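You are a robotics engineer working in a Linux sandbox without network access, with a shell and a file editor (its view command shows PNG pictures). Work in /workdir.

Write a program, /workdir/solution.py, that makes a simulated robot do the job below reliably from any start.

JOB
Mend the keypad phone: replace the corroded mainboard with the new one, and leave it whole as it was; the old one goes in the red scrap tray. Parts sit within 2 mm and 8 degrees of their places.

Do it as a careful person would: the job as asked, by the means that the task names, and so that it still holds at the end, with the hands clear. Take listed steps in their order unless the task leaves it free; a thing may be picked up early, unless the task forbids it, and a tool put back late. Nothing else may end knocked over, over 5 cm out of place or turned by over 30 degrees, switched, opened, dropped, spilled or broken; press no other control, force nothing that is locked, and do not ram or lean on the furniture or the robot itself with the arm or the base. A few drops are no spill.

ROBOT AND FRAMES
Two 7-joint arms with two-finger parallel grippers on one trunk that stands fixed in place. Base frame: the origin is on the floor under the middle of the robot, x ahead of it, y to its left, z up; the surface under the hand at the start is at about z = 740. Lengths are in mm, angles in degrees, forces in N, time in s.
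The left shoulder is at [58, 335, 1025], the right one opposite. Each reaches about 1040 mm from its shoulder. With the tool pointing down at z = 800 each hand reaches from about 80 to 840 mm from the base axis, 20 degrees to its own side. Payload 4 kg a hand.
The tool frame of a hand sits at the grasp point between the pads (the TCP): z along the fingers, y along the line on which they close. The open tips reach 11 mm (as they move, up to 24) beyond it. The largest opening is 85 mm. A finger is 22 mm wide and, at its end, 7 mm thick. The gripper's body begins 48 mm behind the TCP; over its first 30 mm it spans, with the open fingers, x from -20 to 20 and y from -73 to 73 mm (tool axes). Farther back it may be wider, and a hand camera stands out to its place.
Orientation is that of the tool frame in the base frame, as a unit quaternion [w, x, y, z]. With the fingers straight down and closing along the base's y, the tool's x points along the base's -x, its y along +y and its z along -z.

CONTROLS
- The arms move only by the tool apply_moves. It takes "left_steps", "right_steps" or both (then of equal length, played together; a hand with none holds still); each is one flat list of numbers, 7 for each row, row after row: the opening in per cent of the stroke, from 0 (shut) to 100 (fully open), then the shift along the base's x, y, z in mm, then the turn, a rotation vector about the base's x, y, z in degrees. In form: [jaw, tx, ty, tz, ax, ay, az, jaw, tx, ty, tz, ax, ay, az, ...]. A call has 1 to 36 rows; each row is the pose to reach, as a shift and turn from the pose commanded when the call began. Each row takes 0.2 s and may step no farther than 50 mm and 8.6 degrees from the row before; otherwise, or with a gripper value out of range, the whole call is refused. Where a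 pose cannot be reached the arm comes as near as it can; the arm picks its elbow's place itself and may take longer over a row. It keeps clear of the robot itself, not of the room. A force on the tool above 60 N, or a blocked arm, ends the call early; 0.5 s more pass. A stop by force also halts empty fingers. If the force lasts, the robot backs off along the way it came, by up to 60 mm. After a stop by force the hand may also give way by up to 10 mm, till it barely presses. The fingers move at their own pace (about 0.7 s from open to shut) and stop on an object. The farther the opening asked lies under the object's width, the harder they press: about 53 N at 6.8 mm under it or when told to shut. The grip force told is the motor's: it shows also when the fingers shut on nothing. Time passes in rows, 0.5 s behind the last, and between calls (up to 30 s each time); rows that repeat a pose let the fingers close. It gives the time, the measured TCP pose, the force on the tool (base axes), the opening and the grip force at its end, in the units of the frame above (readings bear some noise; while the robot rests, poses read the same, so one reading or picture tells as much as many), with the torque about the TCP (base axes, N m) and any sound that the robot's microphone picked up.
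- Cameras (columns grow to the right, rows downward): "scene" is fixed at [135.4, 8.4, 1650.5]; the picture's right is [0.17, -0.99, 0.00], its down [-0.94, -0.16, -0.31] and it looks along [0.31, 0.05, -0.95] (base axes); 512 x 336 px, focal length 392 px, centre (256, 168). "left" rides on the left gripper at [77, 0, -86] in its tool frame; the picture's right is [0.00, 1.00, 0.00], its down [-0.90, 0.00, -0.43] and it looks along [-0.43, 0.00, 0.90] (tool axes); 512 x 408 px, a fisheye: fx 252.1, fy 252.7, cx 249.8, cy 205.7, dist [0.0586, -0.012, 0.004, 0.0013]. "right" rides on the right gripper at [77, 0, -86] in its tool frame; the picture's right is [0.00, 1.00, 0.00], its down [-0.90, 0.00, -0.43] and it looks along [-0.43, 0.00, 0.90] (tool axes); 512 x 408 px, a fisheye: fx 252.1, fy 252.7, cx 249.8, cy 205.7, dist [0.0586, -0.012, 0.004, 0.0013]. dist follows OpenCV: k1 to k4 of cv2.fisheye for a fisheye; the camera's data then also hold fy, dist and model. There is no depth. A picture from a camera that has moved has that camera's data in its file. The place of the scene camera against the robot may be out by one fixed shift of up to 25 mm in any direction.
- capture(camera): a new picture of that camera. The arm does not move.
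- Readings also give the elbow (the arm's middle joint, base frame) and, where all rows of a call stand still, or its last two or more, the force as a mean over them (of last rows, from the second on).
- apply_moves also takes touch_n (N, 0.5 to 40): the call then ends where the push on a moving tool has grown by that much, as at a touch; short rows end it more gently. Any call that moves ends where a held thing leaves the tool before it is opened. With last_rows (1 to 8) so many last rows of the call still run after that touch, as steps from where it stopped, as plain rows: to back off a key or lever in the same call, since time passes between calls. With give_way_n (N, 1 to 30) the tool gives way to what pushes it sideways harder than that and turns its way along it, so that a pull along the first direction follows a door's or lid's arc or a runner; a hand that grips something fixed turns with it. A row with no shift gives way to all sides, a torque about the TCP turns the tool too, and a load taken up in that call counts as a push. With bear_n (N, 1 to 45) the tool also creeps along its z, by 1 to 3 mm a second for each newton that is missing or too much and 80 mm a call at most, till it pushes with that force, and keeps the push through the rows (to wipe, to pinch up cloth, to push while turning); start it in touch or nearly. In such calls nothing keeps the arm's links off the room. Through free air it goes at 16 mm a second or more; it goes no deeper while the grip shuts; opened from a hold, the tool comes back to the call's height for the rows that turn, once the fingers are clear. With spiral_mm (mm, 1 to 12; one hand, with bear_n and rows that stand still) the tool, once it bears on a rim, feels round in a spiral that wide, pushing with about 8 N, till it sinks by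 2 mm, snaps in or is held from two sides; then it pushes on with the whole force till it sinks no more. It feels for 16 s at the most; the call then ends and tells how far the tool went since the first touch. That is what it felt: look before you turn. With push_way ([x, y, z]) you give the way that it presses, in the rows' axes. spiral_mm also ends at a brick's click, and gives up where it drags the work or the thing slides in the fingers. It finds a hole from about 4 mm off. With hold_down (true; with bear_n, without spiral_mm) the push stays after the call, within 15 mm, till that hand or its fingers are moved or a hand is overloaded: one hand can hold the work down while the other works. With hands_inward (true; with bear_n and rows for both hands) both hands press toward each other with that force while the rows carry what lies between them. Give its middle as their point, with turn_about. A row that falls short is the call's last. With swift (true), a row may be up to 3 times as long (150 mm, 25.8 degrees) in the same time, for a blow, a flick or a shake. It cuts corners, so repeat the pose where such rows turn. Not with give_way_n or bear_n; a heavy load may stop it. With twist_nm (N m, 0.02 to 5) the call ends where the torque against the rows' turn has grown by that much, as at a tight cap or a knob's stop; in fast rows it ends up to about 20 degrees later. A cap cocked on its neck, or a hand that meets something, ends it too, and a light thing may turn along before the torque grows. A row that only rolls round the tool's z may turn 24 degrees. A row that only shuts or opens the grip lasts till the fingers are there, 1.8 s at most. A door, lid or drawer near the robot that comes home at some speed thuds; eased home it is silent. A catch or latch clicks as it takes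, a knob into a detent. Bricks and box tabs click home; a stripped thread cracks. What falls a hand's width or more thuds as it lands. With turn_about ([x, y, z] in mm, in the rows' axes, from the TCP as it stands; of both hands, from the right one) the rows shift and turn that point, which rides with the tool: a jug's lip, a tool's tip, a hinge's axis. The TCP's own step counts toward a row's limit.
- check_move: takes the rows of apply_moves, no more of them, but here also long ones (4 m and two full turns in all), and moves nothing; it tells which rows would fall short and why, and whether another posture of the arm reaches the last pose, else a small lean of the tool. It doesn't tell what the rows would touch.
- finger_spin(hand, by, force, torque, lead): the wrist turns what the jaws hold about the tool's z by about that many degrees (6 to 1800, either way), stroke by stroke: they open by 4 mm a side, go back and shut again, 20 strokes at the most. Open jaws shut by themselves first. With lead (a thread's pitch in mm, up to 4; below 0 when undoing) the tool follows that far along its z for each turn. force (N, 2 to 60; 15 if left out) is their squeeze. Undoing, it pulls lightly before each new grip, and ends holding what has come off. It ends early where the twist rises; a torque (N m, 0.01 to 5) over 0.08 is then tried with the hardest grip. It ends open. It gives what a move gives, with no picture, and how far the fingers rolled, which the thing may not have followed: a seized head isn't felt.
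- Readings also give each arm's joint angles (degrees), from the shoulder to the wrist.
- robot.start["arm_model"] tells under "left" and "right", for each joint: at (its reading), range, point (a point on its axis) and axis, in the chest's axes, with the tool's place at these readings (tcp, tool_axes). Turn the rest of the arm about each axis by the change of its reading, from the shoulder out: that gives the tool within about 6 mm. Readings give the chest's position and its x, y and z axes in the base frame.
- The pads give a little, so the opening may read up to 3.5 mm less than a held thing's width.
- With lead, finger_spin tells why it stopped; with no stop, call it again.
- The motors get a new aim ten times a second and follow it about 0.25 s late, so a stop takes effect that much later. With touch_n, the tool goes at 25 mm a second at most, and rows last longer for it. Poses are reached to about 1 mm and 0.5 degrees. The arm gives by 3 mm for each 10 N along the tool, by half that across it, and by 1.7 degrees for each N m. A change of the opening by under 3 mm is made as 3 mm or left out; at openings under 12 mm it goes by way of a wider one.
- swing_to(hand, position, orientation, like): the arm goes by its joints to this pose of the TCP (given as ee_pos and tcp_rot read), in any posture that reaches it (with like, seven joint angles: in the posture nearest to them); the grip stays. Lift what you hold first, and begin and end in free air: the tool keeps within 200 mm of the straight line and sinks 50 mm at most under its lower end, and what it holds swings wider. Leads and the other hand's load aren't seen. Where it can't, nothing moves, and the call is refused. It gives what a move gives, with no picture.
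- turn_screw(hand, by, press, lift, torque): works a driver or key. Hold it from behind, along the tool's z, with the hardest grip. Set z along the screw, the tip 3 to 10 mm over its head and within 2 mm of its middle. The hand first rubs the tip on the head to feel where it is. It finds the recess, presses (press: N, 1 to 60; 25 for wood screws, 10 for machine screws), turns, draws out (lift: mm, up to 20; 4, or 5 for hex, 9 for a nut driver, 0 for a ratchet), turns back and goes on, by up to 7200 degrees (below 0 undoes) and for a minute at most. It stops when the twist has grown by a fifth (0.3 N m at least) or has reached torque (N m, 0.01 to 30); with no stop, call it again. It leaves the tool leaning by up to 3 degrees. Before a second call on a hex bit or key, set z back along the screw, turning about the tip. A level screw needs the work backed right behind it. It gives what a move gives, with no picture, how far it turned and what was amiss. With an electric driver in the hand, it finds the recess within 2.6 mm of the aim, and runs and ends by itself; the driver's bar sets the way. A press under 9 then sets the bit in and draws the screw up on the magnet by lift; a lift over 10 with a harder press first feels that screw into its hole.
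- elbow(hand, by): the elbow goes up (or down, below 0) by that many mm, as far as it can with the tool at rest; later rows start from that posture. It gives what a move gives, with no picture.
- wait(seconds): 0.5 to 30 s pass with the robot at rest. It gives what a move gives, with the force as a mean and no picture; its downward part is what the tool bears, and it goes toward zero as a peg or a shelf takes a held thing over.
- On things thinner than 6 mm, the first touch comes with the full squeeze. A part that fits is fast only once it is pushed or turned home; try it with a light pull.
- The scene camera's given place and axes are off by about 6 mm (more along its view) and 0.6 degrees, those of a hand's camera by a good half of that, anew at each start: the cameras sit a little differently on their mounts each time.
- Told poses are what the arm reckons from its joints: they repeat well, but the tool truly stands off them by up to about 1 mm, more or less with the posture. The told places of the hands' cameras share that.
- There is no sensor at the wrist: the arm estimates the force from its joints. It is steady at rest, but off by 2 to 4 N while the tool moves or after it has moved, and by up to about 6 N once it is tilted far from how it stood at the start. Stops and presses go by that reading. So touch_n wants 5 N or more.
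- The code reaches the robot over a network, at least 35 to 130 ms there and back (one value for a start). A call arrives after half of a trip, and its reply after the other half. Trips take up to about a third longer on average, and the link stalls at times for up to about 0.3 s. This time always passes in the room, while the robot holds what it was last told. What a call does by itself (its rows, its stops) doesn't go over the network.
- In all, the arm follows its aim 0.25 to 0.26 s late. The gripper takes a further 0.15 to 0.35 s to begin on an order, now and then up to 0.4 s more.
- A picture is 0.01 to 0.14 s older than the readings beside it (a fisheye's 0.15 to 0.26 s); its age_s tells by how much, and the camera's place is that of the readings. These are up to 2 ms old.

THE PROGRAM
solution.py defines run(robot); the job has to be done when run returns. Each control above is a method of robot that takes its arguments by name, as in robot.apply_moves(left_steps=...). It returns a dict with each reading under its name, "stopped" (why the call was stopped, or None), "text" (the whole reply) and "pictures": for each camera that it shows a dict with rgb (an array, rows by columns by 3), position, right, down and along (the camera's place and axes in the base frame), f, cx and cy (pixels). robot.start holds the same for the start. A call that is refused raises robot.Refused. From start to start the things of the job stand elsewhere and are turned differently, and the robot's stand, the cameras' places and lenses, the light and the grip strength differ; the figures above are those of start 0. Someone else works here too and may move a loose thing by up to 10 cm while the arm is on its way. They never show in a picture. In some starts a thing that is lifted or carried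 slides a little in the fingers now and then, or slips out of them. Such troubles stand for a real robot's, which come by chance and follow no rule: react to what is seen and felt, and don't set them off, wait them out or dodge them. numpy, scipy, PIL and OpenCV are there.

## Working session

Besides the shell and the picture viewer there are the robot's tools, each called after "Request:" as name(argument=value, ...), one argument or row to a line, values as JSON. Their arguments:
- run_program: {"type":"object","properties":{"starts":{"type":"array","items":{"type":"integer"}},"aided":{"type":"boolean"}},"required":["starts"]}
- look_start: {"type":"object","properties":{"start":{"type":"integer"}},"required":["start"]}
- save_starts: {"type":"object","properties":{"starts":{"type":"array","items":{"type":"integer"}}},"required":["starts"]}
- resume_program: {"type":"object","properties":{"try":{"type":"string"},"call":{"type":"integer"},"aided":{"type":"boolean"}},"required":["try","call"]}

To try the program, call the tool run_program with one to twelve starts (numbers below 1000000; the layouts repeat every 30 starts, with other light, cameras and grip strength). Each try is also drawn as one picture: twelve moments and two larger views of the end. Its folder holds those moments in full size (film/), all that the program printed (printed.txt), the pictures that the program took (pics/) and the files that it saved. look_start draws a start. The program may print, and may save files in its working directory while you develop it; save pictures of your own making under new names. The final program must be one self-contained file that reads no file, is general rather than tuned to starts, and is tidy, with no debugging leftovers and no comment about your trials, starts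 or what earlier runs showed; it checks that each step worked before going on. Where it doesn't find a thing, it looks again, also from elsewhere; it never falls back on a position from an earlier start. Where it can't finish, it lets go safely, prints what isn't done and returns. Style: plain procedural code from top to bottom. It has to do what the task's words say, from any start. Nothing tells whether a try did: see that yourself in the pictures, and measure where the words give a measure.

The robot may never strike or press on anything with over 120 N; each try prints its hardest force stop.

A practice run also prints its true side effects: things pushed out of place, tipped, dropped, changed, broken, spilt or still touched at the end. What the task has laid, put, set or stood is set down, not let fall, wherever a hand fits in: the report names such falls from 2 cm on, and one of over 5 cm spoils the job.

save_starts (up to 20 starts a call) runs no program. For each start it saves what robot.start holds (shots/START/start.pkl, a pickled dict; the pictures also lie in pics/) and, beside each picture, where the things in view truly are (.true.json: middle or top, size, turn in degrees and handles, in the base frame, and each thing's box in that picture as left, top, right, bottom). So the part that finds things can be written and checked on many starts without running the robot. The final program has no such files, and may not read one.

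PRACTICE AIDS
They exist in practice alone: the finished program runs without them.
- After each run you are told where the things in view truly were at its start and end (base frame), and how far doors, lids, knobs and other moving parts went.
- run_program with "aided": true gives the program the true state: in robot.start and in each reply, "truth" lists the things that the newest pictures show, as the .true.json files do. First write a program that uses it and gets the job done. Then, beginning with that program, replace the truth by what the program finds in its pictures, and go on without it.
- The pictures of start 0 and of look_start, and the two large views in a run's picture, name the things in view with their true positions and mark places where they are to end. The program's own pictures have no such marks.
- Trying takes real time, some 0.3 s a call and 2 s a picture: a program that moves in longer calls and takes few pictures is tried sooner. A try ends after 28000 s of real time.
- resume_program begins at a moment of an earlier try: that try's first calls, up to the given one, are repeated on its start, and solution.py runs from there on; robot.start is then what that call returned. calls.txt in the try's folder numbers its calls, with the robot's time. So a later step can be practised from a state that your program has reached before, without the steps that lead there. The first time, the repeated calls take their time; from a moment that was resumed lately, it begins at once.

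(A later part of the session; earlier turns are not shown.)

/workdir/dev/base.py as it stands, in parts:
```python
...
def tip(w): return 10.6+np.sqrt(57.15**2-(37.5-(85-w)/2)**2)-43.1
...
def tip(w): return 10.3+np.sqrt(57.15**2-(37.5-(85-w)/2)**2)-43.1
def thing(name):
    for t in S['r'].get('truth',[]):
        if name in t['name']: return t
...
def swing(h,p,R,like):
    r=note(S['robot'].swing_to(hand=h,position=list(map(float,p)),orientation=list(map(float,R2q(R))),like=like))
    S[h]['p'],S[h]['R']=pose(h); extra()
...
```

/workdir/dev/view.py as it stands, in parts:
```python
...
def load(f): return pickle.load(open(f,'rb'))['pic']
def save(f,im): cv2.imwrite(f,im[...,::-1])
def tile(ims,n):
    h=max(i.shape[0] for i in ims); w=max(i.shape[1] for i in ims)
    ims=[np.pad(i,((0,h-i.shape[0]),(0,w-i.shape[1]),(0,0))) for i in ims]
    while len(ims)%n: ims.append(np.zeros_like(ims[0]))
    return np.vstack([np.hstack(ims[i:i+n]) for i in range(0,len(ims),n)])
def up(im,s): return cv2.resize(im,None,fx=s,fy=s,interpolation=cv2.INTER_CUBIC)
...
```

Request:
run_program(
  starts=[2,3,5,9,16,22,27,41],
  aided=true,
)

```text
start 2: the program ran to its end; ended at 67 s after 60 calls; force stops 0; side effects: none; picture: runs/022_start2/film.png
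truly, at the start (base frame, mm): new mainboard middle [485.0, 50.0, 756.0], turned -90.0 degrees; front shell middle [430.0, 165.0, 763.0], turned -90.0 degrees; mid frame middle [430.0, 165.0, 769.0], turned -90.0 degrees; battery cover middle [405.0, 165.0, 777.0], turned -90.0 degrees; camera cover middle [467.0, 165.0, 777.0], turned -90.0 degrees; red scrap tray top [385.0, -70.0, 750.0], turned -90.0 degrees; scrap tray middle [385.0, -70.0, 755.0], turned -90.0 degrees; phone vice middle [430.0, 165.0, 754.0], turned -90.0 degrees; grey work board middle [430.0, 165.0, 747.0], turned -90.0 degrees; keypad phone leaflet middle [725.0, 239.0, 873.0], turned -89.0 degrees
truly, at the end (base frame, mm): new mainboard middle [486.0, 50.0, 756.0], turned -90.0 degrees; front shell middle [430.0, 165.0, 763.0], turned -90.0 degrees; mid frame middle [430.0, 165.0, 769.0], turned -90.0 degrees; battery cover middle [405.0, 165.0, 777.0], turned -90.0 degrees; camera cover middle [467.0, 165.0, 777.0], turned -90.0 degrees; red scrap tray top [385.0, -70.0, 750.0], turned -90.0 degrees; phone vice middle [430.0, 165.0, 754.0], turned -90.0 degrees; grey work board middle [430.0, 165.0, 747.0], turned -90.0 degrees; scrap tray middle [385.0, -70.0, 755.0], turned -90.0 degrees; keypad phone leaflet middle [725.0, 239.0, 873.0], turned -89.0 degrees
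elbow -493.1 None
0 [([0.0, 1.0, -16.0], -90.0, 1, 45.9), ([-0.0, 1.0, -17.0], -90.0, 1, 45.9), ([0.0, 0.0, -17.0], -90.0, 1, 45.9), ([1.0, 0.0, -17.0], -90.0, 1, 45.9)]
1 [([-0.0, 0.0, -17.0], -90.0, 1, 45.9), ([-0.0, 1.0, -17.0], -90.0, 1, 45.9), ([-0.0, 1.0, -18.0], -90.0, 2, 45.9), ([0.0, 0.0, -17.0], -90.0, 2, 45.9)]
2 [([1.0, 1.0, -16.0], -90.0, 1, 45.9), ([1.0, 0.0, -17.0], -90.0, 1, 45.9), ([0.0, 0.0, -16.0], -90.0, 1, 45.9), ([1.0, 1.0, -17.0], -90.0, 1, 45.9)]

start 3: the program ran to its end; ended at 69 s after 60 calls; force stops 0; side effects: none; picture: runs/022_start3/film.png
truly, at the start (base frame, mm): new mainboard middle [535.0, 0.0, 756.0], turned -90.0 degrees; front shell middle [480.0, 115.0, 763.0], turned -90.0 degrees; mid frame middle [480.0, 115.0, 769.0], turned -90.0 degrees; battery cover middle [455.0, 115.0, 777.0], turned -90.0 degrees; camera cover middle [517.0, 115.0, 777.0], turned -90.0 degrees; red scrap tray top [435.0, -120.0, 750.0], turned -90.0 degrees; scrap tray middle [435.0, -120.0, 755.0], turned -90.0 degrees; phone vice middle [480.0, 115.0, 754.0], turned -90.0 degrees; grey work board middle [480.0, 115.0, 747.0], turned -90.0 degrees; keypad phone leaflet middle [803.0, 133.0, 873.0], turned -98.0 degrees
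truly, at the end (base frame, mm): new mainboard middle [535.0, 0.0, 756.0], turned -90.0 degrees; front shell middle [480.0, 115.0, 763.0], turned -90.0 degrees; mid frame middle [480.0, 115.0, 769.0], turned -90.0 degrees; battery cover middle [455.0, 115.0, 777.0], turned -90.0 degrees; camera cover middle [517.0, 115.0, 777.0], turned -90.0 degrees; red scrap tray top [435.0, -120.0, 750.0], turned -90.0 degrees; phone vice middle [480.0, 115.0, 754.0], turned -90.0 degrees; grey work board middle [480.0, 115.0, 747.0], turned -90.0 degrees; scrap tray middle [435.0, -120.0, 755.0], turned -90.0 degrees; keypad phone leaflet middle [803.0, 133.0, 873.0], turned -98.0 degrees
elbow -467.0 None
1 [([1.0, -0.0, -17.0], -90.0, 1, 45.9), ([1.0, 0.0, -17.0], -90.0, 1, 45.9), ([1.0, 0.0, -17.0], -90.0, 1, 45.9), ([1.0, -0.0, -17.0], -90.0, 1, 45.9)]

start 5: the program ran to its end; ended at 31 s after 26 calls; force stops 0; side effects: none; picture: runs/022_start5/film.png
truly, at the start (base frame, mm): new mainboard middle [435.0, 0.0, 756.0], turned -90.0 degrees; front shell middle [380.0, 115.0, 763.0], turned -90.0 degrees; mid frame middle [380.0, 115.0, 769.0], turned -90.0 degrees; battery cover middle [355.0, 115.0, 777.0], turned -90.0 degrees; camera cover middle [417.0, 115.0, 777.0], turned -90.0 degrees; red scrap tray top [335.0, -120.0, 750.0], turned -90.0 degrees; scrap tray middle [335.0, -120.0, 755.0], turned -90.0 degrees; keypad phone leaflet middle [653.0, 107.0, 873.0], turned -88.0 degrees; phone vice middle [380.0, 115.0, 754.0], turned -90.0 degrees; grey work board middle [380.0, 115.0, 747.0], turned -90.0 degrees
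truly, at the end (base frame, mm): new mainboard middle [435.0, 2.0, 756.0], turned -91.0 degrees; front shell middle [380.0, 115.0, 763.0], turned -90.0 degrees; mid frame middle [380.0, 115.0, 769.0], turned -90.0 degrees; battery cover middle [355.0, 115.0, 777.0], turned -90.0 degrees; camera cover middle [417.0, 115.0, 777.0], turned -90.0 degrees; red scrap tray top [335.0, -120.0, 750.0], turned -90.0 degrees; phone vice middle [380.0, 115.0, 754.0], turned -90.0 degrees; grey work board middle [380.0, 115.0, 747.0], turned -90.0 degrees; scrap tray middle [335.0, -120.0, 755.0], turned -90.0 degrees; keypad phone leaflet middle [653.0, 107.0, 873.0], turned -88.0 degrees
elbow -460.9 None
0 [([-0.0, 4.0, -12.0], -90.0, 23, 42.5), ([0.0, 2.0, -48.0], -91.0, 0, 42.5), ([60.0, -108.0, -53.0], -91.0, 0, 42.5), ([0.0, 2.0, -25.0], -91.0, 0, 42.5)]

start 9: the program ran to its end; ended at 70 s after 60 calls; force stops 0; side effects: none; picture: runs/022_start9/film.png
truly, at the start (base frame, mm): new mainboard middle [435.0, -50.0, 756.0], turned -90.0 degrees; front shell middle [380.0, 65.0, 763.0], turned -90.0 degrees; mid frame middle [380.0, 65.0, 769.0], turned -90.0 degrees; battery cover middle [355.0, 65.0, 777.0], turned -90.0 degrees; camera cover middle [417.0, 65.0, 777.0], turned -90.0 degrees; red scrap tray top [335.0, -170.0, 750.0], turned -90.0 degrees; keypad phone leaflet middle [684.0, 73.0, 873.0], turned -100.0 degrees; phone vice middle [380.0, 65.0, 754.0], turned -90.0 degrees; grey work board middle [380.0, 65.0, 747.0], turned -90.0 degrees; scrap tray middle [335.0, -170.0, 755.0], turned -90.0 degrees
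truly, at the end (base frame, mm): new mainboard middle [436.0, -50.0, 756.0], turned -90.0 degrees; front shell middle [380.0, 65.0, 763.0], turned -90.0 degrees; mid frame middle [380.0, 65.0, 769.0], turned -90.0 degrees; battery cover middle [355.0, 65.0, 777.0], turned -90.0 degrees; camera cover middle [417.0, 65.0, 777.0], turned -90.0 degrees; red scrap tray top [335.0, -170.0, 750.0], turned -90.0 degrees; phone vice middle [380.0, 65.0, 754.0], turned -90.0 degrees; grey work board middle [380.0, 65.0, 747.0], turned -90.0 degrees; scrap tray middle [335.0, -170.0, 755.0], turned -90.0 degrees; keypad phone leaflet middle [684.0, 73.0, 873.0], turned -100.0 degrees
elbow -459.0 None
0 [([-0.0, -0.0, -16.0], -90.0, 0, 46.1), ([-0.0, 0.0, -18.0], -90.0, 0, 46.1), ([0.0, -0.0, -17.0], -90.0, 0, 46.1), ([-0.0, 0.0, -17.0], -90.0, 0, 46.1)]
1 [([0.0, -0.0, -16.0], -90.0, 1, 46.1), ([0.0, -0.0, -17.0], -90.0, 1, 46.1), ([0.0, -0.0, -17.0], -90.0, 1, 46.1), ([1.0, 0.0, -17.0], -90.0, 1, 46.1)]

start 16: the program ran to its end; ended at 71 s after 60 calls; force stops 0; side effects: none; picture: runs/022_start16/film.png
truly, at the start (base frame, mm): new mainboard middle [535.0, -50.0, 756.0], turned -90.0 degrees; front shell middle [480.0, 65.0, 763.0], turned -90.0 degrees; mid frame middle [480.0, 65.0, 769.0], turned -90.0 degrees; battery cover middle [455.0, 65.0, 777.0], turned -90.0 degrees; camera cover middle [517.0, 65.0, 777.0], turned -90.0 degrees; red scrap tray top [435.0, -170.0, 750.0], turned -90.0 degrees; scrap tray middle [435.0, -170.0, 755.0], turned -90.0 degrees; phone vice middle [480.0, 65.0, 754.0], turned -90.0 degrees; grey work board middle [480.0, 65.0, 747.0], turned -90.0 degrees; keypad phone leaflet middle [783.0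, 15.0, 873.0], turned -86.0 degrees
truly, at the end (base frame, mm): new mainboard middle [535.0, -48.0, 756.0], turned -90.0 degrees; front shell middle [480.0, 65.0, 763.0], turned -90.0 degrees; mid frame middle [480.0, 65.0, 769.0], turned -90.0 degrees; battery cover middle [455.0, 65.0, 777.0], turned -90.0 degrees; camera cover middle [517.0, 65.0, 777.0], turned -90.0 degrees; red scrap tray top [435.0, -170.0, 750.0], turned -90.0 degrees; phone vice middle [480.0, 65.0, 754.0], turned -90.0 degrees; grey work board middle [480.0, 65.0, 747.0], turned -90.0 degrees; scrap tray middle [435.0, -170.0, 755.0], turned -90.0 degrees; keypad phone leaflet middle [783.0, 15.0, 873.0], turned -86.0 degrees
elbow -462.0 None
1 [([0.0, 1.0, -17.0], -90.0, 2, 46.0), ([0.0, 0.0, -17.0], -90.0, 2, 46.0), ([-0.0, -0.0, -16.0], -90.0, 2, 46.0), ([0.0, 0.0, -17.0], -90.0, 2, 46.0)]

start 22: the program ran to its end; ended at 69 s after 60 calls; force stops 0; side effects: none; picture: runs/022_start22/film.png
truly, at the start (base frame, mm): new mainboard middle [535.0, 50.0, 756.0], turned -90.0 degrees; front shell middle [480.0, 165.0, 763.0], turned -90.0 degrees; mid frame middle [480.0, 165.0, 769.0], turned -90.0 degrees; battery cover middle [455.0, 165.0, 777.0], turned -90.0 degrees; camera cover middle [517.0, 165.0, 777.0], turned -90.0 degrees; red scrap tray top [435.0, -70.0, 750.0], turned -90.0 degrees; scrap tray middle [435.0, -70.0, 755.0], turned -90.0 degrees; keypad phone leaflet middle [782.0, 266.0, 873.0], turned -88.0 degrees; phone vice middle [480.0, 165.0, 754.0], turned -90.0 degrees; grey work board middle [480.0, 165.0, 747.0], turned -90.0 degrees
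truly, at the end (base frame, mm): new mainboard middle [536.0, 49.0, 756.0], turned -90.0 degrees; front shell middle [480.0, 165.0, 763.0], turned -90.0 degrees; mid frame middle [480.0, 165.0, 769.0], turned -90.0 degrees; battery cover middle [455.0, 165.0, 777.0], turned -90.0 degrees; camera cover middle [517.0, 165.0, 777.0], turned -90.0 degrees; red scrap tray top [435.0, -70.0, 750.0], turned -90.0 degrees; phone vice middle [480.0, 165.0, 754.0], turned -90.0 degrees; grey work board middle [480.0, 165.0, 747.0], turned -90.0 degrees; scrap tray middle [435.0, -70.0, 755.0], turned -90.0 degrees; keypad phone leaflet middle [782.0, 266.0, 873.0], turned -88.0 degrees
elbow -498.1 None
0 [([0.0, 0.0, -17.0], -90.0, 1, 46.0), ([0.0, 0.0, -17.0], -90.0, 1, 46.0), ([0.0, 0.0, -17.0], -90.0, 1, 46.0), ([0.0, 0.0, -17.0], -90.0, 1, 46.0)]
2 [([0.0, -0.0, -16.0], -90.0, 0, 46.0), ([0.0, -0.0, -17.0], -90.0, 2, 46.0), ([0.0, 0.0, -18.0], -90.0, 2, 46.0), ([0.0, 0.0, -17.0], -90.0, 2, 46.0)]

start 27: the program ran to its end; ended at 68 s after 60 calls; force stops 0; side effects: none; picture: runs/022_start27/film.png
truly, at the start (base frame, mm): new mainboard middle [435.0, 0.0, 756.0], turned -90.0 degrees; front shell middle [380.0, 115.0, 763.0], turned -90.0 degrees; mid frame middle [380.0, 115.0, 769.0], turned -90.0 degrees; battery cover middle [355.0, 115.0, 777.0], turned -90.0 degrees; camera cover middle [417.0, 115.0, 777.0], turned -90.0 degrees; red scrap tray top [335.0, -120.0, 750.0], turned -90.0 degrees; scrap tray middle [335.0, -120.0, 755.0], turned -90.0 degrees; keypad phone leaflet middle [678.0, 241.0, 873.0], turned -97.0 degrees; phone vice middle [380.0, 115.0, 754.0], turned -90.0 degrees; grey work board middle [380.0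, 115.0, 747.0], turned -90.0 degrees
truly, at the end (base frame, mm): new mainboard middle [435.0, 0.0, 756.0], turned -90.0 degrees; front shell middle [380.0, 115.0, 763.0], turned -90.0 degrees; mid frame middle [380.0, 115.0, 769.0], turned -90.0 degrees; battery cover middle [355.0, 115.0, 777.0], turned -90.0 degrees; camera cover middle [417.0, 115.0, 777.0], turned -90.0 degrees; red scrap tray top [335.0, -120.0, 750.0], turned -90.0 degrees; phone vice middle [380.0, 115.0, 754.0], turned -90.0 degrees; grey work board middle [380.0, 115.0, 747.0], turned -90.0 degrees; scrap tray middle [335.0, -120.0, 755.0], turned -90.0 degrees; keypad phone leaflet middle [678.0, 241.0, 873.0], turned -97.0 degrees
elbow -461.0 None
1 [([-0.0, -0.0, -17.0], -90.0, 1, 46.0), ([0.0, 0.0, -17.0], -90.0, 1, 46.0), ([0.0, -0.0, -17.0], -90.0, 1, 46.0), ([-0.0, 0.0, -17.0], -90.0, 1, 46.0)]
2 [([0.0, 0.0, -17.0], -90.0, 1, 46.0), ([0.0, -0.0, -17.0], -90.0, 1, 46.0), ([1.0, 0.0, -17.0], -90.0, 1, 46.0), ([1.0, -1.0, -17.0], -90.0, 1, 46.0)]

start 41: the program ran to its end; ended at 69 s after 60 calls; force stops 0; side effects: none; picture: runs/022_start41/film.png
truly, at the start (base frame, mm): new mainboard middle [435.0, 0.0, 756.0], turned -90.0 degrees; front shell middle [380.0, 115.0, 763.0], turned -90.0 degrees; mid frame middle [380.0, 115.0, 769.0], turned -90.0 degrees; battery cover middle [355.0, 115.0, 777.0], turned -90.0 degrees; camera cover middle [417.0, 115.0, 777.0], turned -90.0 degrees; red scrap tray top [335.0, -120.0, 750.0], turned -90.0 degrees; scrap tray middle [335.0, -120.0, 755.0], turned -90.0 degrees; phone vice middle [380.0, 115.0, 754.0], turned -90.0 degrees; grey work board middle [380.0, 115.0, 747.0], turned -90.0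 degrees; keypad phone leaflet middle [699.0, 104.0, 873.0], turned -88.0 degrees
truly, at the end (base frame, mm): new mainboard middle [435.0, 0.0, 756.0], turned -90.0 degrees; front shell middle [380.0, 115.0, 763.0], turned -90.0 degrees; mid frame middle [380.0, 115.0, 769.0], turned -90.0 degrees; battery cover middle [355.0, 115.0, 777.0], turned -90.0 degrees; camera cover middle [417.0, 115.0, 777.0], turned -90.0 degrees; red scrap tray top [335.0, -120.0, 750.0], turned -90.0 degrees; phone vice middle [380.0, 115.0, 754.0], turned -90.0 degrees; grey work board middle [380.0, 115.0, 747.0], turned -90.0 degrees; scrap tray middle [335.0, -120.0, 755.0], turned -90.0 degrees; keypad phone leaflet middle [699.0, 104.0, 873.0], turned -88.0 degrees
elbow -457.0 None
2 [([0.0, 0.0, -17.0], -90.0, 1, 45.9), ([0.0, -1.0, -17.0], -90.0, 1, 45.9), ([0.0, -0.0, -17.0], -90.0, 1, 45.9), ([-0.0, -0.0, -17.0], -90.0, 1, 45.9)]
```

```bash
cd /workdir; python3 -c "
import sys; sys.path.insert(0,'dev')
from view import *
from base import tip
for s in (2,3,5,9,16,22,27,41):
  for k in range(3):
    try: d=pickle.load(open(f'runs/022_start{s}/grip{k}.pkl','rb'))
    except: continue
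    t=[t for t in d['truth'] if 'new' in t['name']][0]; r=d['r']
    print(s,k,round(r['left_ee_pos'][2]-tip(46),1),t['tilt'],t['foot_top_z'],r['left_opening'],r['left_grip_force'],end=' | ')
  print()
ims=[up(load(f)['rgb'][150:350,130:380],3) for f in ('runs/022_start5/grip0.pkl','runs/022_start16/held1_0.pkl')]
save('/tmp/a.png',tile(ims,2))
"
```

```text
2 0 752.1 1 [754.0, 759.0] 45.9 18.7 | 2 1 752.4 1 [754.0, 759.0] 45.9 18.0 | 2 2 751.9 1 [754.0, 760.0] 45.9 18.7 | 
3 0 752.2 0 [754.0, 759.0] 45.9 20.9 | 3 1 752.3 1 [754.0, 760.0] 45.9 21.1 | 3 2 752.3 0 [754.0, 759.0] 45.9 21.3 | 
5 0 752.5 23 [751.0, 774.0] 42.5 0.2 | 
9 0 752.1 0 [754.0, 759.0] 46.1 24.5 | 9 1 752.0 1 [754.0, 760.0] 46.1 21.1 | 9 2 752.2 0 [754.0, 759.0] 46.1 25.0 | 
16 0 752.6 0 [754.0, 759.0] 46.0 24.5 | 16 1 752.5 2 [754.0, 760.0] 46.0 20.6 | 16 2 752.4 0 [754.0, 759.0] 46.0 24.1 | 
22 0 752.2 1 [754.0, 759.0] 46.0 19.4 | 22 1 751.7 0 [754.0, 759.0] 46.0 19.9 | 22 2 752.0 0 [754.0, 759.0] 46.0 20.1 | 
27 0 752.4 0 [754.0, 759.0] 46.0 26.2 | 27 1 752.2 1 [754.0, 760.0] 46.0 28.3 | 27 2 752.4 1 [754.0, 760.0] 46.0 28.0 | 
41 0 752.2 0 [754.0, 759.0] 45.9 15.7 | 41 1 751.8 0 [754.0, 759.0] 45.9 16.6 | 41 2 752.3 1 [754.0, 759.0] 45.9 16.8 | 
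```

View /tmp/a.png

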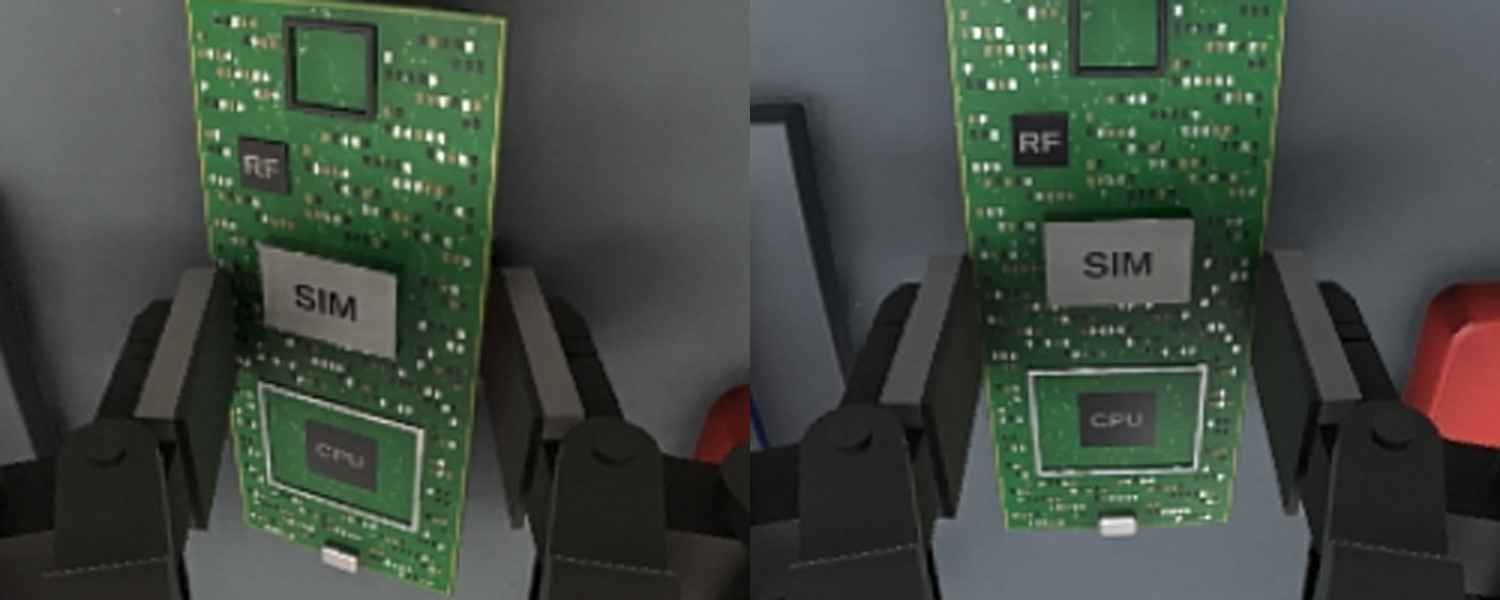

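```bash
cd /workdir; cat > dev/vis.py <<'E'
import cv2
import numpy as np
from scipy.optimize import least_squares
from scipy.spatial.transform import Rotation

BLUE, YELLOW, GREEN = (-.5, -.5, 1), (.5, .5, -1), (0, 1, -1)
RED, PALE, DARK = (1, -.5, -.5), (.33, .33, .33), (-.33, -.33, -.33)
state = {"mount": np.eye(4)}

def pose(x=0, y=0, z=0, yaw=0, pitch=0, roll=0):
    T = np.eye(4)
    T[:3, :3] = Rotation.from_euler("ZYX", [yaw, pitch, roll], degrees=True).as_matrix()
    T[:3, 3] = x, y, z
    return T

def numbers(T):
    return np.r_[T[:3, 3], Rotation.from_matrix(T[:3, :3]).as_euler("ZYX", degrees=True)]

def carry(T, points):
    return np.asarray(points) @ T[:3, :3].T + T[:3, 3]

inv = np.linalg.inv

def edge(a, b, z, low):
    a, b = np.array(a, float), np.array(b, float)
    length = np.linalg.norm(b - a)
    n = max(5, int(length / 2))
    xy = np.linspace(a, b, n)
    out = np.array([b[1] - a[1], a[0] - b[0]]) / length
    return np.c_[xy, np.full(n, z), np.tile([*out, 0, low], (n, 1))]

def outline(length, width, z, trim, low=None):
    x, y, low = length / 2, width / 2, z if low is None else low
    return [edge((x, trim - y), (x, y - trim), z, low), edge((x - trim, y), (trim - x, y), z, low),
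            edge((-x, y - trim), (-x, trim - y), z, low), edge((trim - x, -y), (x - trim, -y), z, low)]

def jaw_edges(X=70,Y=35,X0=40,Y0=7):
    edges = []
    for a, b in ((X, Y0+2), (X, Y-2)), ((X-2, Y), (X0+2, Y)), ((X0, Y-1.5), (X0, 28.5)), ((63.5, Y0), (X-1.5, Y0)):
        for mirror in (1, 1), (1, -1), (-1, 1), (-1, -1):
            edges.append(edge(a, b, 4, np.nan) * [*mirror, 1, *mirror, 1, 1])
    return edges

def make_view(pic, tool=None, opening=85):
    T = np.eye(4)
    T[:3] = np.c_[pic["right"], pic["down"], pic["along"], pic["position"]]
    return dict(pic, told=T, rgb=cv2.GaussianBlur(pic["rgb"].astype(np.float32), (0, 0), 0.5), blocks=[])

def project(view, points, mount=None):
    x, y, z = np.moveaxis(carry(inv(view["told"] @ (state["mount"] if mount is None else mount)), points), -1, 0)
    r = np.hypot(x, y) + 1e-9
    t = np.arctan2(r, z)
    t = t * np.polyval([*view["dist"][::-1], 1], t * t) / r
    return np.stack([view["cx"] + view["f"] * t * x, view["cy"] + view["fy"] * t * y], -1)

def sample(view, points):
    uv = project(view, points).astype(np.float32)
    return cv2.remap(view["rgb"], uv[..., 0], uv[..., 1], cv2.INTER_CUBIC, borderMode=cv2.BORDER_REPLICATE)

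def eye(view):
    return (view["told"] @ state["mount"])[:3, 3]

def in_sight(view, points):
    u, v = np.moveaxis(project(view, points), -1, 0)
    rows, cols = view["rgb"].shape[:2]
    clear = (u > 4) & (u < cols - 5) & (v > 4) & (v < rows - 5) & (np.hypot(u - view["cx"], v - view["cy"]) < 258)
    for T, low, high in view["blocks"]:
        start, end = carry(inv(T), points), carry(inv(T), eye(view))
        a, b = (low - start) / (end - start + 1e-9), (high - start) / (end - start + 1e-9)
        clear &= np.maximum(np.minimum(a, b).max(-1), 0) >= np.minimum(np.maximum(a, b).min(-1), 1)
    return clear

def measure_edges(view, thing, T, reach):
    steps = np.arange(-reach, reach + .01, .05)
    found = []
    for number, rows in enumerate(thing["edges"]):
        points, out = rows[:, :3].copy(), rows[:, 3:6] @ T[:3, :3].T
        ray = eye(view) - carry(T, points)
        facing = (ray * out).sum(1) > .05 * ray[:, 2]
        points[facing, 2] = rows[facing, 6]
        keep = np.isfinite(points[:, 2])
        keep[keep] = in_sight(view, carry(T, points[keep]))
        if keep.sum() < 3:
            continue
        points, out = points[keep], out[keep]
        line = carry(T, points)[:, None] + steps[:, None] * out[:, None]
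        half = np.linalg.norm(ray[0]) / view["f"] * .6 * out[:, None]
        drop = (sample(view, line - half) - sample(view, line + half)) @ np.float32(thing["hue"])
        drop = cv2.blur(drop, (5, 5), borderType=cv2.BORDER_REPLICATE)
        best = np.argmax(drop * (1 - .3 * (steps / reach) ** 2), 1)
        index = np.arange(len(best))
        at = line[index, best]
        pixel = project(view, at)
        along = project(view, at + np.cross(T[:3, 2], out)) - pixel
        across = along[:, ::-1] * [1, -1] / np.linalg.norm(along, axis=1)[:, None]
        good = (drop[index, best] > 3) & (best > 0) & (best < len(steps) - 1)
        found.append(np.c_[points, pixel, across, good, np.full(len(best), number), drop[index, best], steps[best]])
    return np.vstack(found) if found else np.zeros((0, 11))

def misfit(view, marks, T, mount=None):
    return ((project(view, carry(T, marks[:, :3]), mount) - marks[:, 3:5]) * marks[:, 5:7]).sum(1)

def fit(views, thing, guess, slack=(5, 5, 0, 5, 0, 0), reaches=(3, 1.5, .8), mount_slack=(0,) * 6):
    slack = np.array([*slack, *mount_slack], float)
    free, mount0, x = slack > 0, state["mount"], np.zeros(12)
    def unpack(values):
        x[free] = values * slack[free]
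        return guess @ pose(*x[:6]), mount0 @ pose(*x[6:])
    def errors(values):
        T, mount = unpack(values)
        return np.concatenate([misfit(v, m, T, mount) * m[:, 7] for v, m in zip(views, marks)] + [values])
    values, T = np.zeros(free.sum()), guess
    for reach in reaches:
        marks = [measure_edges(view, thing, T, reach) for view in views]
        values = least_squares(errors, values, loss="cauchy", f_scale=.5 * reach, max_nfev=15).x
        T, state["mount"] = unpack(values)
    state['marks']=marks; state['res']=[misfit(v, m, T) for v, m in zip(views, marks)]
    hits = np.concatenate([(np.abs(misfit(v, m, T)) < .7) * m[:, 7] for v, m in zip(views, marks)])
    return T, hits.mean() if len(hits) > 10 else 0
E
cat > dev/t1.py <<'E'
import sys,pickle; sys.path.insert(0,'dev')
from vis import *
np.set_printoptions(precision=2,suppress=True,linewidth=200)
def ld(f):
    d=pickle.load(open(f,'rb')); v=make_view(d['pic']); v['d']=d
    r=d['r']; q=r['left_tcp_rot']; T=np.eye(4); T[:3,:3]=Rotation.from_quat([*q[1:],q[0]]).as_matrix(); T[:3,3]=r['left_ee_pos']; v['tool']=T
    o=r['left_opening']/2
    v['blocks']=[(T,np.array([-13,o-1,-80]),np.array([13,75,26])),(T,np.array([-13,-75,-80]),np.array([13,-o+1,26]))]
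    return v
def truth(v,n): return [t for t in v['d']['truth'] if n in t['name']][0]
if __name__=='__main__':
  JAWS=dict(edges=jaw_edges(),hue=YELLOW)
  allr=[]
  for s in (2,3,5,9,16,22,27,41):
    state['mount']=np.eye(4)
    vs=[ld(f'runs/022_start{s}/cal{k}.pkl') for k in range(5)]
    c=truth(vs[0],'vice')['centre']; V=pose(c[0],c[1],758)
    for v in vs: v['blocks'].append((V,np.array([-63,-28,0]),np.array([63,28,23.5])))
    T,q=fit(vs,JAWS,V,slack=(10,10,0,3,0,0),reaches=(7,5,3,1.5,.8,.8),mount_slack=(5,5,5,1,1,1))
    print(s,'V',numbers(inv(V)@T),'mount',numbers(state['mount']),'q %.2f'%q,[round(float(np.median(np.abs(r))),2) for r in state['res']])
    M=np.vstack(state['marks']); 
    print('   off',np.array([np.median(M[M[:,8]//4==g,10]) for g in range(4)]),'drop',np.median(M[:,9]).round())
    print('   per view',[ (numbers(inv(T)@fit([v],JAWS,T,slack=(5,5,5,5,0,0),reaches=(1,.8))[0])[:4]) for v in vs])
E
time python3 dev/t1.py
```

```text
2 V [ 0.39 -0.84  0.   -0.06  0.    0.  ] mount [ 0.62  2.44 -4.49 -0.16  0.18  0.23] q 0.87 [0.1, 0.77, 0.15, 0.1, 0.13]
   off [ 0.1  -0.1  -0.75 -0.15] drop 35.0
   per view [array([ 0.01, -0.02, -1.15, -0.03]), array([ 0.48, -0.02,  0.86,  1.3 ]), array([-0.44,  0.03, -0.81, -0.03]), array([ 0.14,  0.  , -0.32, -0.03]), array([ 0.09, -0.01,  0.44,  0.1 ])]
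3 V [0.18 0.55 0.   0.19 0.   0.  ] mount [-1.1   4.01 -2.45  0.18  0.36 -0.02] q 0.87 [0.1, 0.81, 0.09, 0.07, 0.13]
   off [ 0.1  -0.05 -0.8  -0.25] drop 47.0
   per view [array([ 0.06,  0.02, -0.87, -0.  ]), array([ 0.51, -0.03,  1.07,  1.54]), array([-0.05, -0.02, -0.73,  0.02]), array([ 0.02, -0.  , -0.05, -0.  ]), array([ 0.1 , -0.02,  0.11, -0.04])]
5 V [-1.13  0.81  0.    0.02  0.    0.  ] mount [-1.03  0.05 -0.06  0.26  0.41  0.34] q 0.89 [0.1, 0.82, 0.13, 0.05, 0.13]
   off [ 0.1  -0.05 -0.75 -0.25] drop 41.0
   per view [array([ 0.18, -0.03, -0.77,  0.03]), array([-1.17, -0.  ,  0.81,  1.57]), array([-0.29,  0.04, -0.78, -0.02]), array([ 0.12, -0.  ,  0.02, -0.02]), array([0.11, 0.  , 0.18, 0.05])]
9 V [-1.36 -0.55  0.   -0.07  0.    0.  ] mount [  3.23  -4.14 -10.44   0.11   0.02   0.15] q 0.94 [0.05, 0.28, 0.06, 0.08, 0.08]
   off [ 0.1   0.   -0.5  -0.15] drop 37.0
   per view [array([ 0.08, -0.  , -0.43, -0.01]), array([0.09, 0.01, 0.53, 1.02]), array([ 1.02,  0.01, -0.7 , -0.02]), array([-0.07,  0.  ,  0.16,  0.  ]), array([-0.  , -0.03,  0.33, -0.06])]
16 V [-0.77 -0.29  0.    0.21  0.    0.  ] mount [-2.11  1.41  3.35  0.29  0.3  -0.45] q 0.89 [0.12, 0.81, 0.11, 0.1, 0.12]
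   off [ 0.05 -0.1  -0.75 -0.22] drop 47.0
   per view [array([ 0.05, -0.  , -0.84,  0.02]), array([ 0.57,  0.02,  1.03, -1.24]), array([-0.14,  0.01, -0.88, -0.02]), array([ 0.08, -0.  , -0.04, -0.  ]), array([0.02, 0.02, 0.3 , 0.04])]
22 V [ 0.45 -0.14  0.    0.24  0.    0.  ] mount [ 0.7   3.2  -2.76 -0.05  0.1  -0.05] q 0.86 [0.1, 0.78, 0.15, 0.07, 0.15]
   off [ 0.1  -0.1  -0.75 -0.15] drop 42.0
   per view [array([-0.02, -0.01, -0.95, -0.02]), array([ 0.71, -0.  ,  1.13,  1.74]), array([-0.43,  0.01, -0.89,  0.03]), array([ 0.09,  0.  , -0.11, -0.02]), array([0.14, 0.01, 0.11, 0.05])]
27 V [-0.07 -0.12  0.    0.28  0.    0.  ] mount [-3.6   3.75 -0.78  0.2   0.2  -0.32] q 0.88 [0.07, 0.78, 0.08, 0.07, 0.09]
   off [ 0.05 -0.02 -0.62 -0.05] drop 28.0
   per view [array([-0.01, -0.02, -0.59, -0.05]), array([-1.33,  0.02,  0.48, -2.86]), array([-0.05, -0.01, -0.61, -0.  ]), array([ 0.05, -0.02, -0.1 ,  0.04]), array([-0.05,  0.02,  0.8 , -0.02])]
41 V [-1.18  0.14  0.   -0.4   0.    0.  ] mount [ 0.85  1.12 -2.88  0.09 -0.03  0.39] q 0.93 [0.14, 0.81, 0.17, 0.05, 0.14]
   off [ 0.1  -0.1  -0.72 -0.2 ] drop 40.0
   per view [array([ 0.11, -0.05, -1.62, -0.02]), array([-0.71,  0.02,  0.68,  1.05]), array([-0.39,  0.08, -1.37, -0.05]), array([ 0.11,  0.01, -0.06, -0.  ]), array([0.1 , 0.02, 0.84, 0.03])]
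real	0m5.814s
user	0m5.553s
sys	0m0.176s
```

```bash
cd /workdir; sed -i 's/def jaw_edges(X=70,Y=35,X0=40,Y0=7)/def jaw_edges(X=70,Y=34.9,X0=40.9,Y0=7.2)/' dev/vis.py; python3 dev/t1.py
cat >> dev/t1.py <<'E'
def overlay(v,marks,T,s=3,box=None):
    im=cv2.resize(np.clip(v['rgb'],0,255).astype(np.uint8),None,fx=s,fy=s,interpolation=cv2.INTER_CUBIC)
    uv=project(v,carry(T,marks[:,:3]))
    for a,b,g in zip(uv,marks[:,3:5],marks[:,7]):
        cv2.circle(im,tuple(((b+.5)*s*16).astype(int)),20,(255,0,0) if g else (0,0,0),-1,shift=4)
        cv2.circle(im,tuple(((a+.5)*s*16).astype(int)),12,(0,255,255),-1,shift=4)
    c=(uv.min(0)+uv.max(0))/2*s; w=box or int((uv.max(0)-uv.min(0)).max()*s/2+30)
    return cv2.getRectSubPix(im,(2*w,2*w),tuple(map(float,c)))
E
```

```text
2 V [ 0.35 -0.82  0.    0.03  0.    0.  ] mount [ 0.63  2.3  -4.05 -0.23  0.19  0.25] q 0.89 [0.1, 0.74, 0.14, 0.1, 0.1]
   off [ 0.1  -0.1  -0.55 -0.05] drop 35.0
   per view [array([ 0.01, -0.03, -1.15, -0.03]), array([ 0.49, -0.02,  0.58,  1.26]), array([-0.38,  0.03, -0.68, -0.05]), array([ 0.13,  0.  , -0.34, -0.  ]), array([ 0.11, -0.  ,  0.42,  0.07])]
3 V [0.14 0.52 0.   0.16 0.   0.  ] mount [-1.07  3.76 -2.08  0.22  0.35 -0.03] q 0.89 [0.08, 0.82, 0.09, 0.04, 0.12]
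   off [ 0.1  -0.05 -0.65 -0.15] drop 49.0
   per view [array([ 0.03,  0.02, -0.81,  0.02]), array([ 0.56, -0.02,  0.89,  1.5 ]), array([ 0.03, -0.  , -0.77,  0.01]), array([ 0.01,  0.01, -0.05, -0.01]), array([ 0.08, -0.01,  0.02, -0.05])]
5 V [-1.17  0.8   0.    0.05  0.    0.  ] mount [-1.02 -0.21  0.36  0.24  0.41  0.32] q 0.91 [0.09, 0.82, 0.12, 0.07, 0.09]
   off [ 0.05 -0.05 -0.67 -0.1 ] drop 42.0
   per view [array([ 0.11, -0.02, -0.71,  0.02]), array([-1.11, -0.  ,  0.45,  1.55]), array([-0.23,  0.06, -0.65, -0.02]), array([ 0.1 ,  0.  ,  0.01, -0.02]), array([0.09, 0.02, 0.13, 0.04])]
9 V [-1.02 -0.56  0.   -0.15  0.    0.  ] mount [  3.32  -4.68 -10.14   0.18  -0.02   0.16] q 0.94 [0.05, 0.31, 0.09, 0.07, 0.07]
   off [ 0.05  0.   -0.4  -0.15] drop 39.0
   per view [array([ 0.12, -0.03, -0.42, -0.02]), array([-0.11,  0.01,  0.19,  1.03]), array([ 0.47,  0.01, -0.48, -0.06]), array([-0.05, -0.01,  0.06,  0.01]), array([-0.01, -0.03,  0.27, -0.03])]
16 V [-0.81 -0.28  0.    0.24  0.    0.  ] mount [-2.14  1.22  3.69  0.28  0.31 -0.46] q 0.91 [0.11, 0.76, 0.07, 0.1, 0.11]
   off [ 0.05 -0.05 -0.6  -0.05] drop 48.0
   per view [array([ 0.07, -0.02, -0.84,  0.01]), array([ 0.64,  0.01,  0.78, -1.4 ]), array([-0.11,  0.03, -0.74, -0.02]), array([ 0.06, -0.  , -0.02, -0.  ]), array([-0.02,  0.02,  0.48,  0.03])]
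22 V [ 0.41 -0.14  0.    0.32  0.    0.  ] mount [ 0.68  3.01 -2.37 -0.12  0.12 -0.05] q 0.88 [0.08, 0.8, 0.12, 0.07, 0.16]
   off [ 0.1  -0.05 -0.65 -0.1 ] drop 43.0
   per view [array([-0.02, -0.02, -0.81, -0.03]), array([ 0.52, -0.02,  0.99,  1.21]), array([-0.34,  0.02, -0.82,  0.03]), array([ 0.07,  0.01, -0.12, -0.02]), array([0.15, 0.04, 0.07, 0.03])]
27 V [-0.1  -0.1   0.    0.31  0.    0.  ] mount [-3.73  3.59 -0.42  0.16  0.23 -0.32] q 0.89 [0.08, 0.79, 0.06, 0.06, 0.1]
   off [ 0.08  0.   -0.55  0.08] drop 28.0
   per view [array([ 0.01, -0.01, -0.54, -0.06]), array([-0.96,  0.01,  0.42, -2.05]), array([-0.02, -0.02, -0.58,  0.  ]), array([ 0.01, -0.02, -0.07,  0.04]), array([-0.07,  0.03,  0.79, -0.  ])]
41 V [-1.24  0.12  0.   -0.42  0.    0.  ] mount [ 0.94  0.85 -2.41  0.11 -0.05  0.38] q 0.95 [0.14, 0.63, 0.16, 0.05, 0.12]
   off [ 0.05 -0.1  -0.65 -0.05] drop 41.0
   per view [array([ 0.13, -0.04, -1.64, -0.01]), array([-0.66,  0.01,  0.41,  1.05]), array([-0.38,  0.07, -1.35, -0.04]), array([ 0.11, -0.  , -0.11, -0.01]), array([0.11, 0.02, 0.66, 0.03])]
```

```bash
cd /workdir; cat > dev/t2.py <<'E'
import sys; sys.path.insert(0,'dev')
from t1 import *
from view import save,tile
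def rect(v,T,cx,cy,z,w,h,s,grid=5):
    a=cx+h/2-(np.arange(int(h*s))+.5)/s; b=cy+w/2-(np.arange(int(w*s))+.5)/s
    P=np.stack(np.broadcast_arrays(a[:,None],b[None,:],z),-1)
    im=np.clip(sample(v,carry(T,P)),0,255).astype(np.uint8)
    for x in np.arange(np.ceil((cx-h/2)/grid)*grid,cx+h/2,grid):
        cv2.putText(im,f'{x:.0f}',(1,int((cx+h/2-x)*s)+4),0,.35,(255,0,255))
        for y in np.arange(np.ceil((cy-w/2)/grid)*grid,cy+w/2,grid):
            cv2.circle(im,(int((cy+w/2-y)*s-.5),int((cx+h/2-x)*s-.5)),1,(255,0,0),-1); cv2.putText(im,f'{y:.0f}',(int((cy+w/2-y)*s)-8,10),0,.35,(255,0,255))
    return im
if __name__=='__main__':
    JAWS=dict(edges=jaw_edges(),hue=YELLOW); s=3
    vs=[ld(f'runs/022_start{s}/cal{k}.pkl') for k in range(5)]
    c=truth(vs[0],'vice')['centre']; V=pose(c[0],c[1],758)
    for v in vs: v['blocks'].append((V,np.array([-63,-28,0]),np.array([63,28,23.5])))
    T,q=fit(vs,JAWS,V,slack=(10,10,0,3,0,0),reaches=(7,5,3,1.5,.8,.8),mount_slack=(5,5,5,1,1,1))
    save('/tmp/a.png',tile([rect(vs[3],T,55,0,4,84,44,9),rect(vs[1],T,55,0,4,84,44,9),rect(vs[0],T,-55,0,4,84,44,9),rect(vs[1],T,-55,0,4,84,44,9)],2))
E
python3 dev/t2.py
```

```text
(no output)
```

View /tmp/a.png

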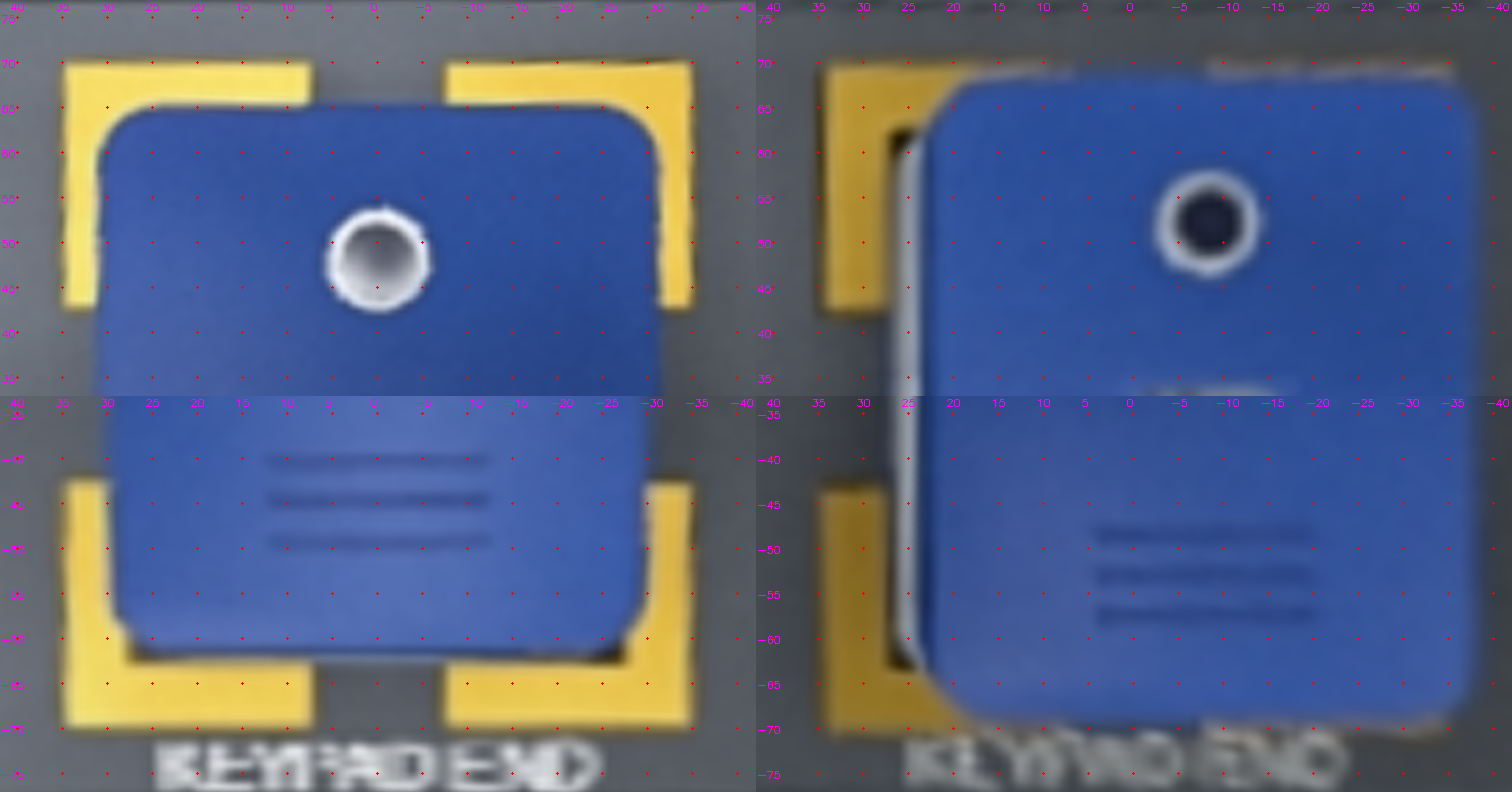

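```bash
cd /workdir; sed -i 's/def jaw_edges(X=70,Y=34.9,X0=40.9,Y0=7.2)/def jaw_edges(X=70,Y=34.85,X0=42.4,Y0=7.3)/' dev/vis.py; python3 dev/t1.py
```

```text
2 V [ 0.32 -0.81  0.    0.05  0.    0.  ] mount [ 0.61  2.14 -3.74 -0.26  0.2   0.26] q 0.90 [0.09, 0.7, 0.09, 0.06, 0.09]
   off [ 0.08 -0.1  -0.1   0.03] drop 36.0
   per view [array([ 0.02, -0.03, -1.05, -0.03]), array([ 0.49, -0.02,  0.33,  1.23]), array([-0.34,  0.04, -0.57, -0.03]), array([ 0.11,  0.  , -0.36, -0.01]), array([ 0.11, -0.03,  0.29,  0.03])]
3 V [0.16 0.51 0.   0.17 0.   0.  ] mount [-1.07  3.63 -1.86  0.21  0.36 -0.03] q 0.89 [0.07, 0.82, 0.09, 0.05, 0.1]
   off [ 0.1  -0.05 -0.22 -0.15] drop 51.0
   per view [array([ 0.04,  0.03, -0.62,  0.03]), array([ 0.56, -0.02,  0.63,  1.54]), array([ 0.03, -0.02, -0.71,  0.  ]), array([ 0.  ,  0.  , -0.09, -0.01]), array([ 0.1 , -0.01,  0.01, -0.04])]
5 V [-1.15  0.8   0.    0.05  0.    0.  ] mount [-0.98 -0.37  0.57  0.24  0.4   0.32] q 0.91 [0.07, 0.82, 0.07, 0.04, 0.09]
   off [ 0.05 -0.05 -0.15  0.  ] drop 43.0
   per view [array([ 0.11, -0.02, -0.76,  0.04]), array([-1.28, -0.  ,  0.36,  1.8 ]), array([-0.21,  0.04, -0.69, -0.01]), array([ 0.11, -0.  , -0.04, -0.03]), array([0.11, 0.01, 0.06, 0.04])]
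9 V [-0.24 -0.56  0.   -0.13  0.    0.  ] mount [ 3.44  9.16 -3.53  0.14 -0.05  0.63] q 0.40 [0.12, 0.65, 0.24, 0.26, 0.18]
   off [-0.02 -0.05  0.05 -0.4 ] drop 1.0
   per view [array([ 0.24, -0.04, -0.43,  0.03]), array([-0.32, -0.  ,  0.01,  1.15]), array([-0.38,  0.04, -0.84, -0.01]), array([ 1.03,  0.  , -0.  ,  0.02]), array([-0.  ,  0.04, -0.29, -0.11])]
16 V [-0.84 -0.28  0.    0.2   0.    0.  ] mount [-2.07  1.07  3.99  0.31  0.29 -0.45] q 0.93 [0.08, 0.77, 0.06, 0.09, 0.1]
   off [ 0.05 -0.05 -0.05  0.  ] drop 49.0
   per view [array([ 0.07, -0.02, -0.79,  0.01]), array([ 0.49,  0.03,  0.58, -0.96]), array([-0.08,  0.04, -0.58, -0.01]), array([ 0.06, -0.  , -0.03, -0.01]), array([-0.09,  0.03,  0.8 ,  0.03])]
22 V [ 0.38 -0.14  0.    0.35  0.    0.  ] mount [ 0.71  2.73 -1.97 -0.13  0.11 -0.06] q 0.89 [0.09, 0.77, 0.14, 0.06, 0.14]
   off [ 0.1  -0.1  -0.2  -0.15] drop 45.0
   per view [array([-0.02, -0.03, -0.8 , -0.01]), array([ 0.52, -0.02,  0.75,  1.19]), array([-0.31,  0.03, -0.9 ,  0.04]), array([ 0.1 ,  0.02, -0.28, -0.06]), array([ 0.19,  0.03, -0.17,  0.  ])]
27 V [-0.11 -0.09  0.    0.29  0.    0.  ] mount [-3.72  3.4  -0.14  0.18  0.23 -0.32] q 0.88 [0.06, 0.78, 0.07, 0.08, 0.1]
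   off [ 0.05  0.   -0.05  0.15] drop 29.0
   per view [array([ 0.02,  0.  , -0.38, -0.06]), array([-0.98,  0.01,  0.17, -2.09]), array([-0.01, -0.03, -0.4 ,  0.  ]), array([ 0.02, -0.02, -0.12,  0.03]), array([-0.07,  0.  ,  0.74,  0.01])]
41 V [-1.26  0.09  0.   -0.46  0.    0.  ] mount [ 1.02  0.68 -2.15  0.14 -0.08  0.38] q 0.96 [0.14, 0.56, 0.13, 0.06, 0.12]
   off [ 0.05 -0.1  -0.12 -0.12] drop 42.0
   per view [array([ 0.16, -0.04, -1.6 , -0.  ]), array([-0.63,  0.01,  0.22,  1.07]), array([-0.36,  0.08, -1.29, -0.05]), array([ 0.12, -0.  , -0.14, -0.01]), array([0.13, 0.02, 0.56, 0.02])]
```

```bash
cd /workdir; cat > /tmp/t.py <<'E'
import sys; sys.path.insert(0,'dev')
from t2 import *
JAWS=dict(edges=jaw_edges(),hue=YELLOW); s=3
vs=[ld(f'runs/022_start{s}/cal{k}.pkl') for k in range(5)]
c=truth(vs[0],'vice')['centre']; V=pose(c[0],c[1],758)
for v in vs: v['blocks'].append((V,np.array([-63,-28,0]),np.array([63,28,23.5])))
T,q=fit(vs,JAWS,V,slack=(10,10,0,3,0,0),reaches=(7,5,3,1.5,.8,.8),mount_slack=(5,5,5,1,1,1))
m=measure_edges(vs[1],JAWS,T,2)
for g in np.unique(m[:,8]): print(g,m[m[:,8]==g,:2].mean(0),m[m[:,8]==g,10].mean().round(2),m[m[:,8]==g,9].mean().round())
TOP=dict(edges=outline(124,54,23,8,np.nan),hue=BLUE)
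for v in vs:
    v['blocks']=[]
    m=measure_edges(v,TOP,T,2); print([(g,m[m[:,8]==g,10].mean().round(2)) for g in np.unique(m[:,8])], numbers(v['tool']), v['age_s'])
E
python3 /tmp/t.py
```

```text
0.0 [70.   21.08] 0.28 28.0
1.0 [ 70.   -21.08] 1.44 5.0
2.0 [-70.    21.08] 0.8 22.0
3.0 [-70.   -21.08] 1.89 4.0
[(np.float64(0.0), np.float64(1.24)), (np.float64(1.0), np.float64(0.35)), (np.float64(3.0), np.float64(0.51))] [480.4  115.1  890.1  179.89   0.11 180.  ] 0.238
[(np.float64(0.0), np.float64(0.27)), (np.float64(2.0), np.float64(0.94)), (np.float64(3.0), np.float64(0.75))] [ 480.4   115.6   889.7    90.      0.   -179.84] 0.25
[(np.float64(1.0), np.float64(0.47)), (np.float64(2.0), np.float64(1.21)), (np.float64(3.0), np.float64(0.44))] [480.1  115.2  890.    -0.11   0.   180.  ] 0.22
[(np.float64(0.0), np.float64(0.75)), (np.float64(1.0), np.float64(0.63)), (np.float64(2.0), np.float64(1.69)), (np.float64(3.0), np.float64(0.56))] [ 449.7   115.3   834.8    -0.11    0.   -179.89] 0.225
[(np.float64(0.0), np.float64(0.6)), (np.float64(1.0), np.float64(0.27)), (np.float64(2.0), np.float64(0.28)), (np.float64(3.0), np.float64(0.18))] [425.1  114.7  960.5   -0.11   0.   180.  ] 0.222
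```

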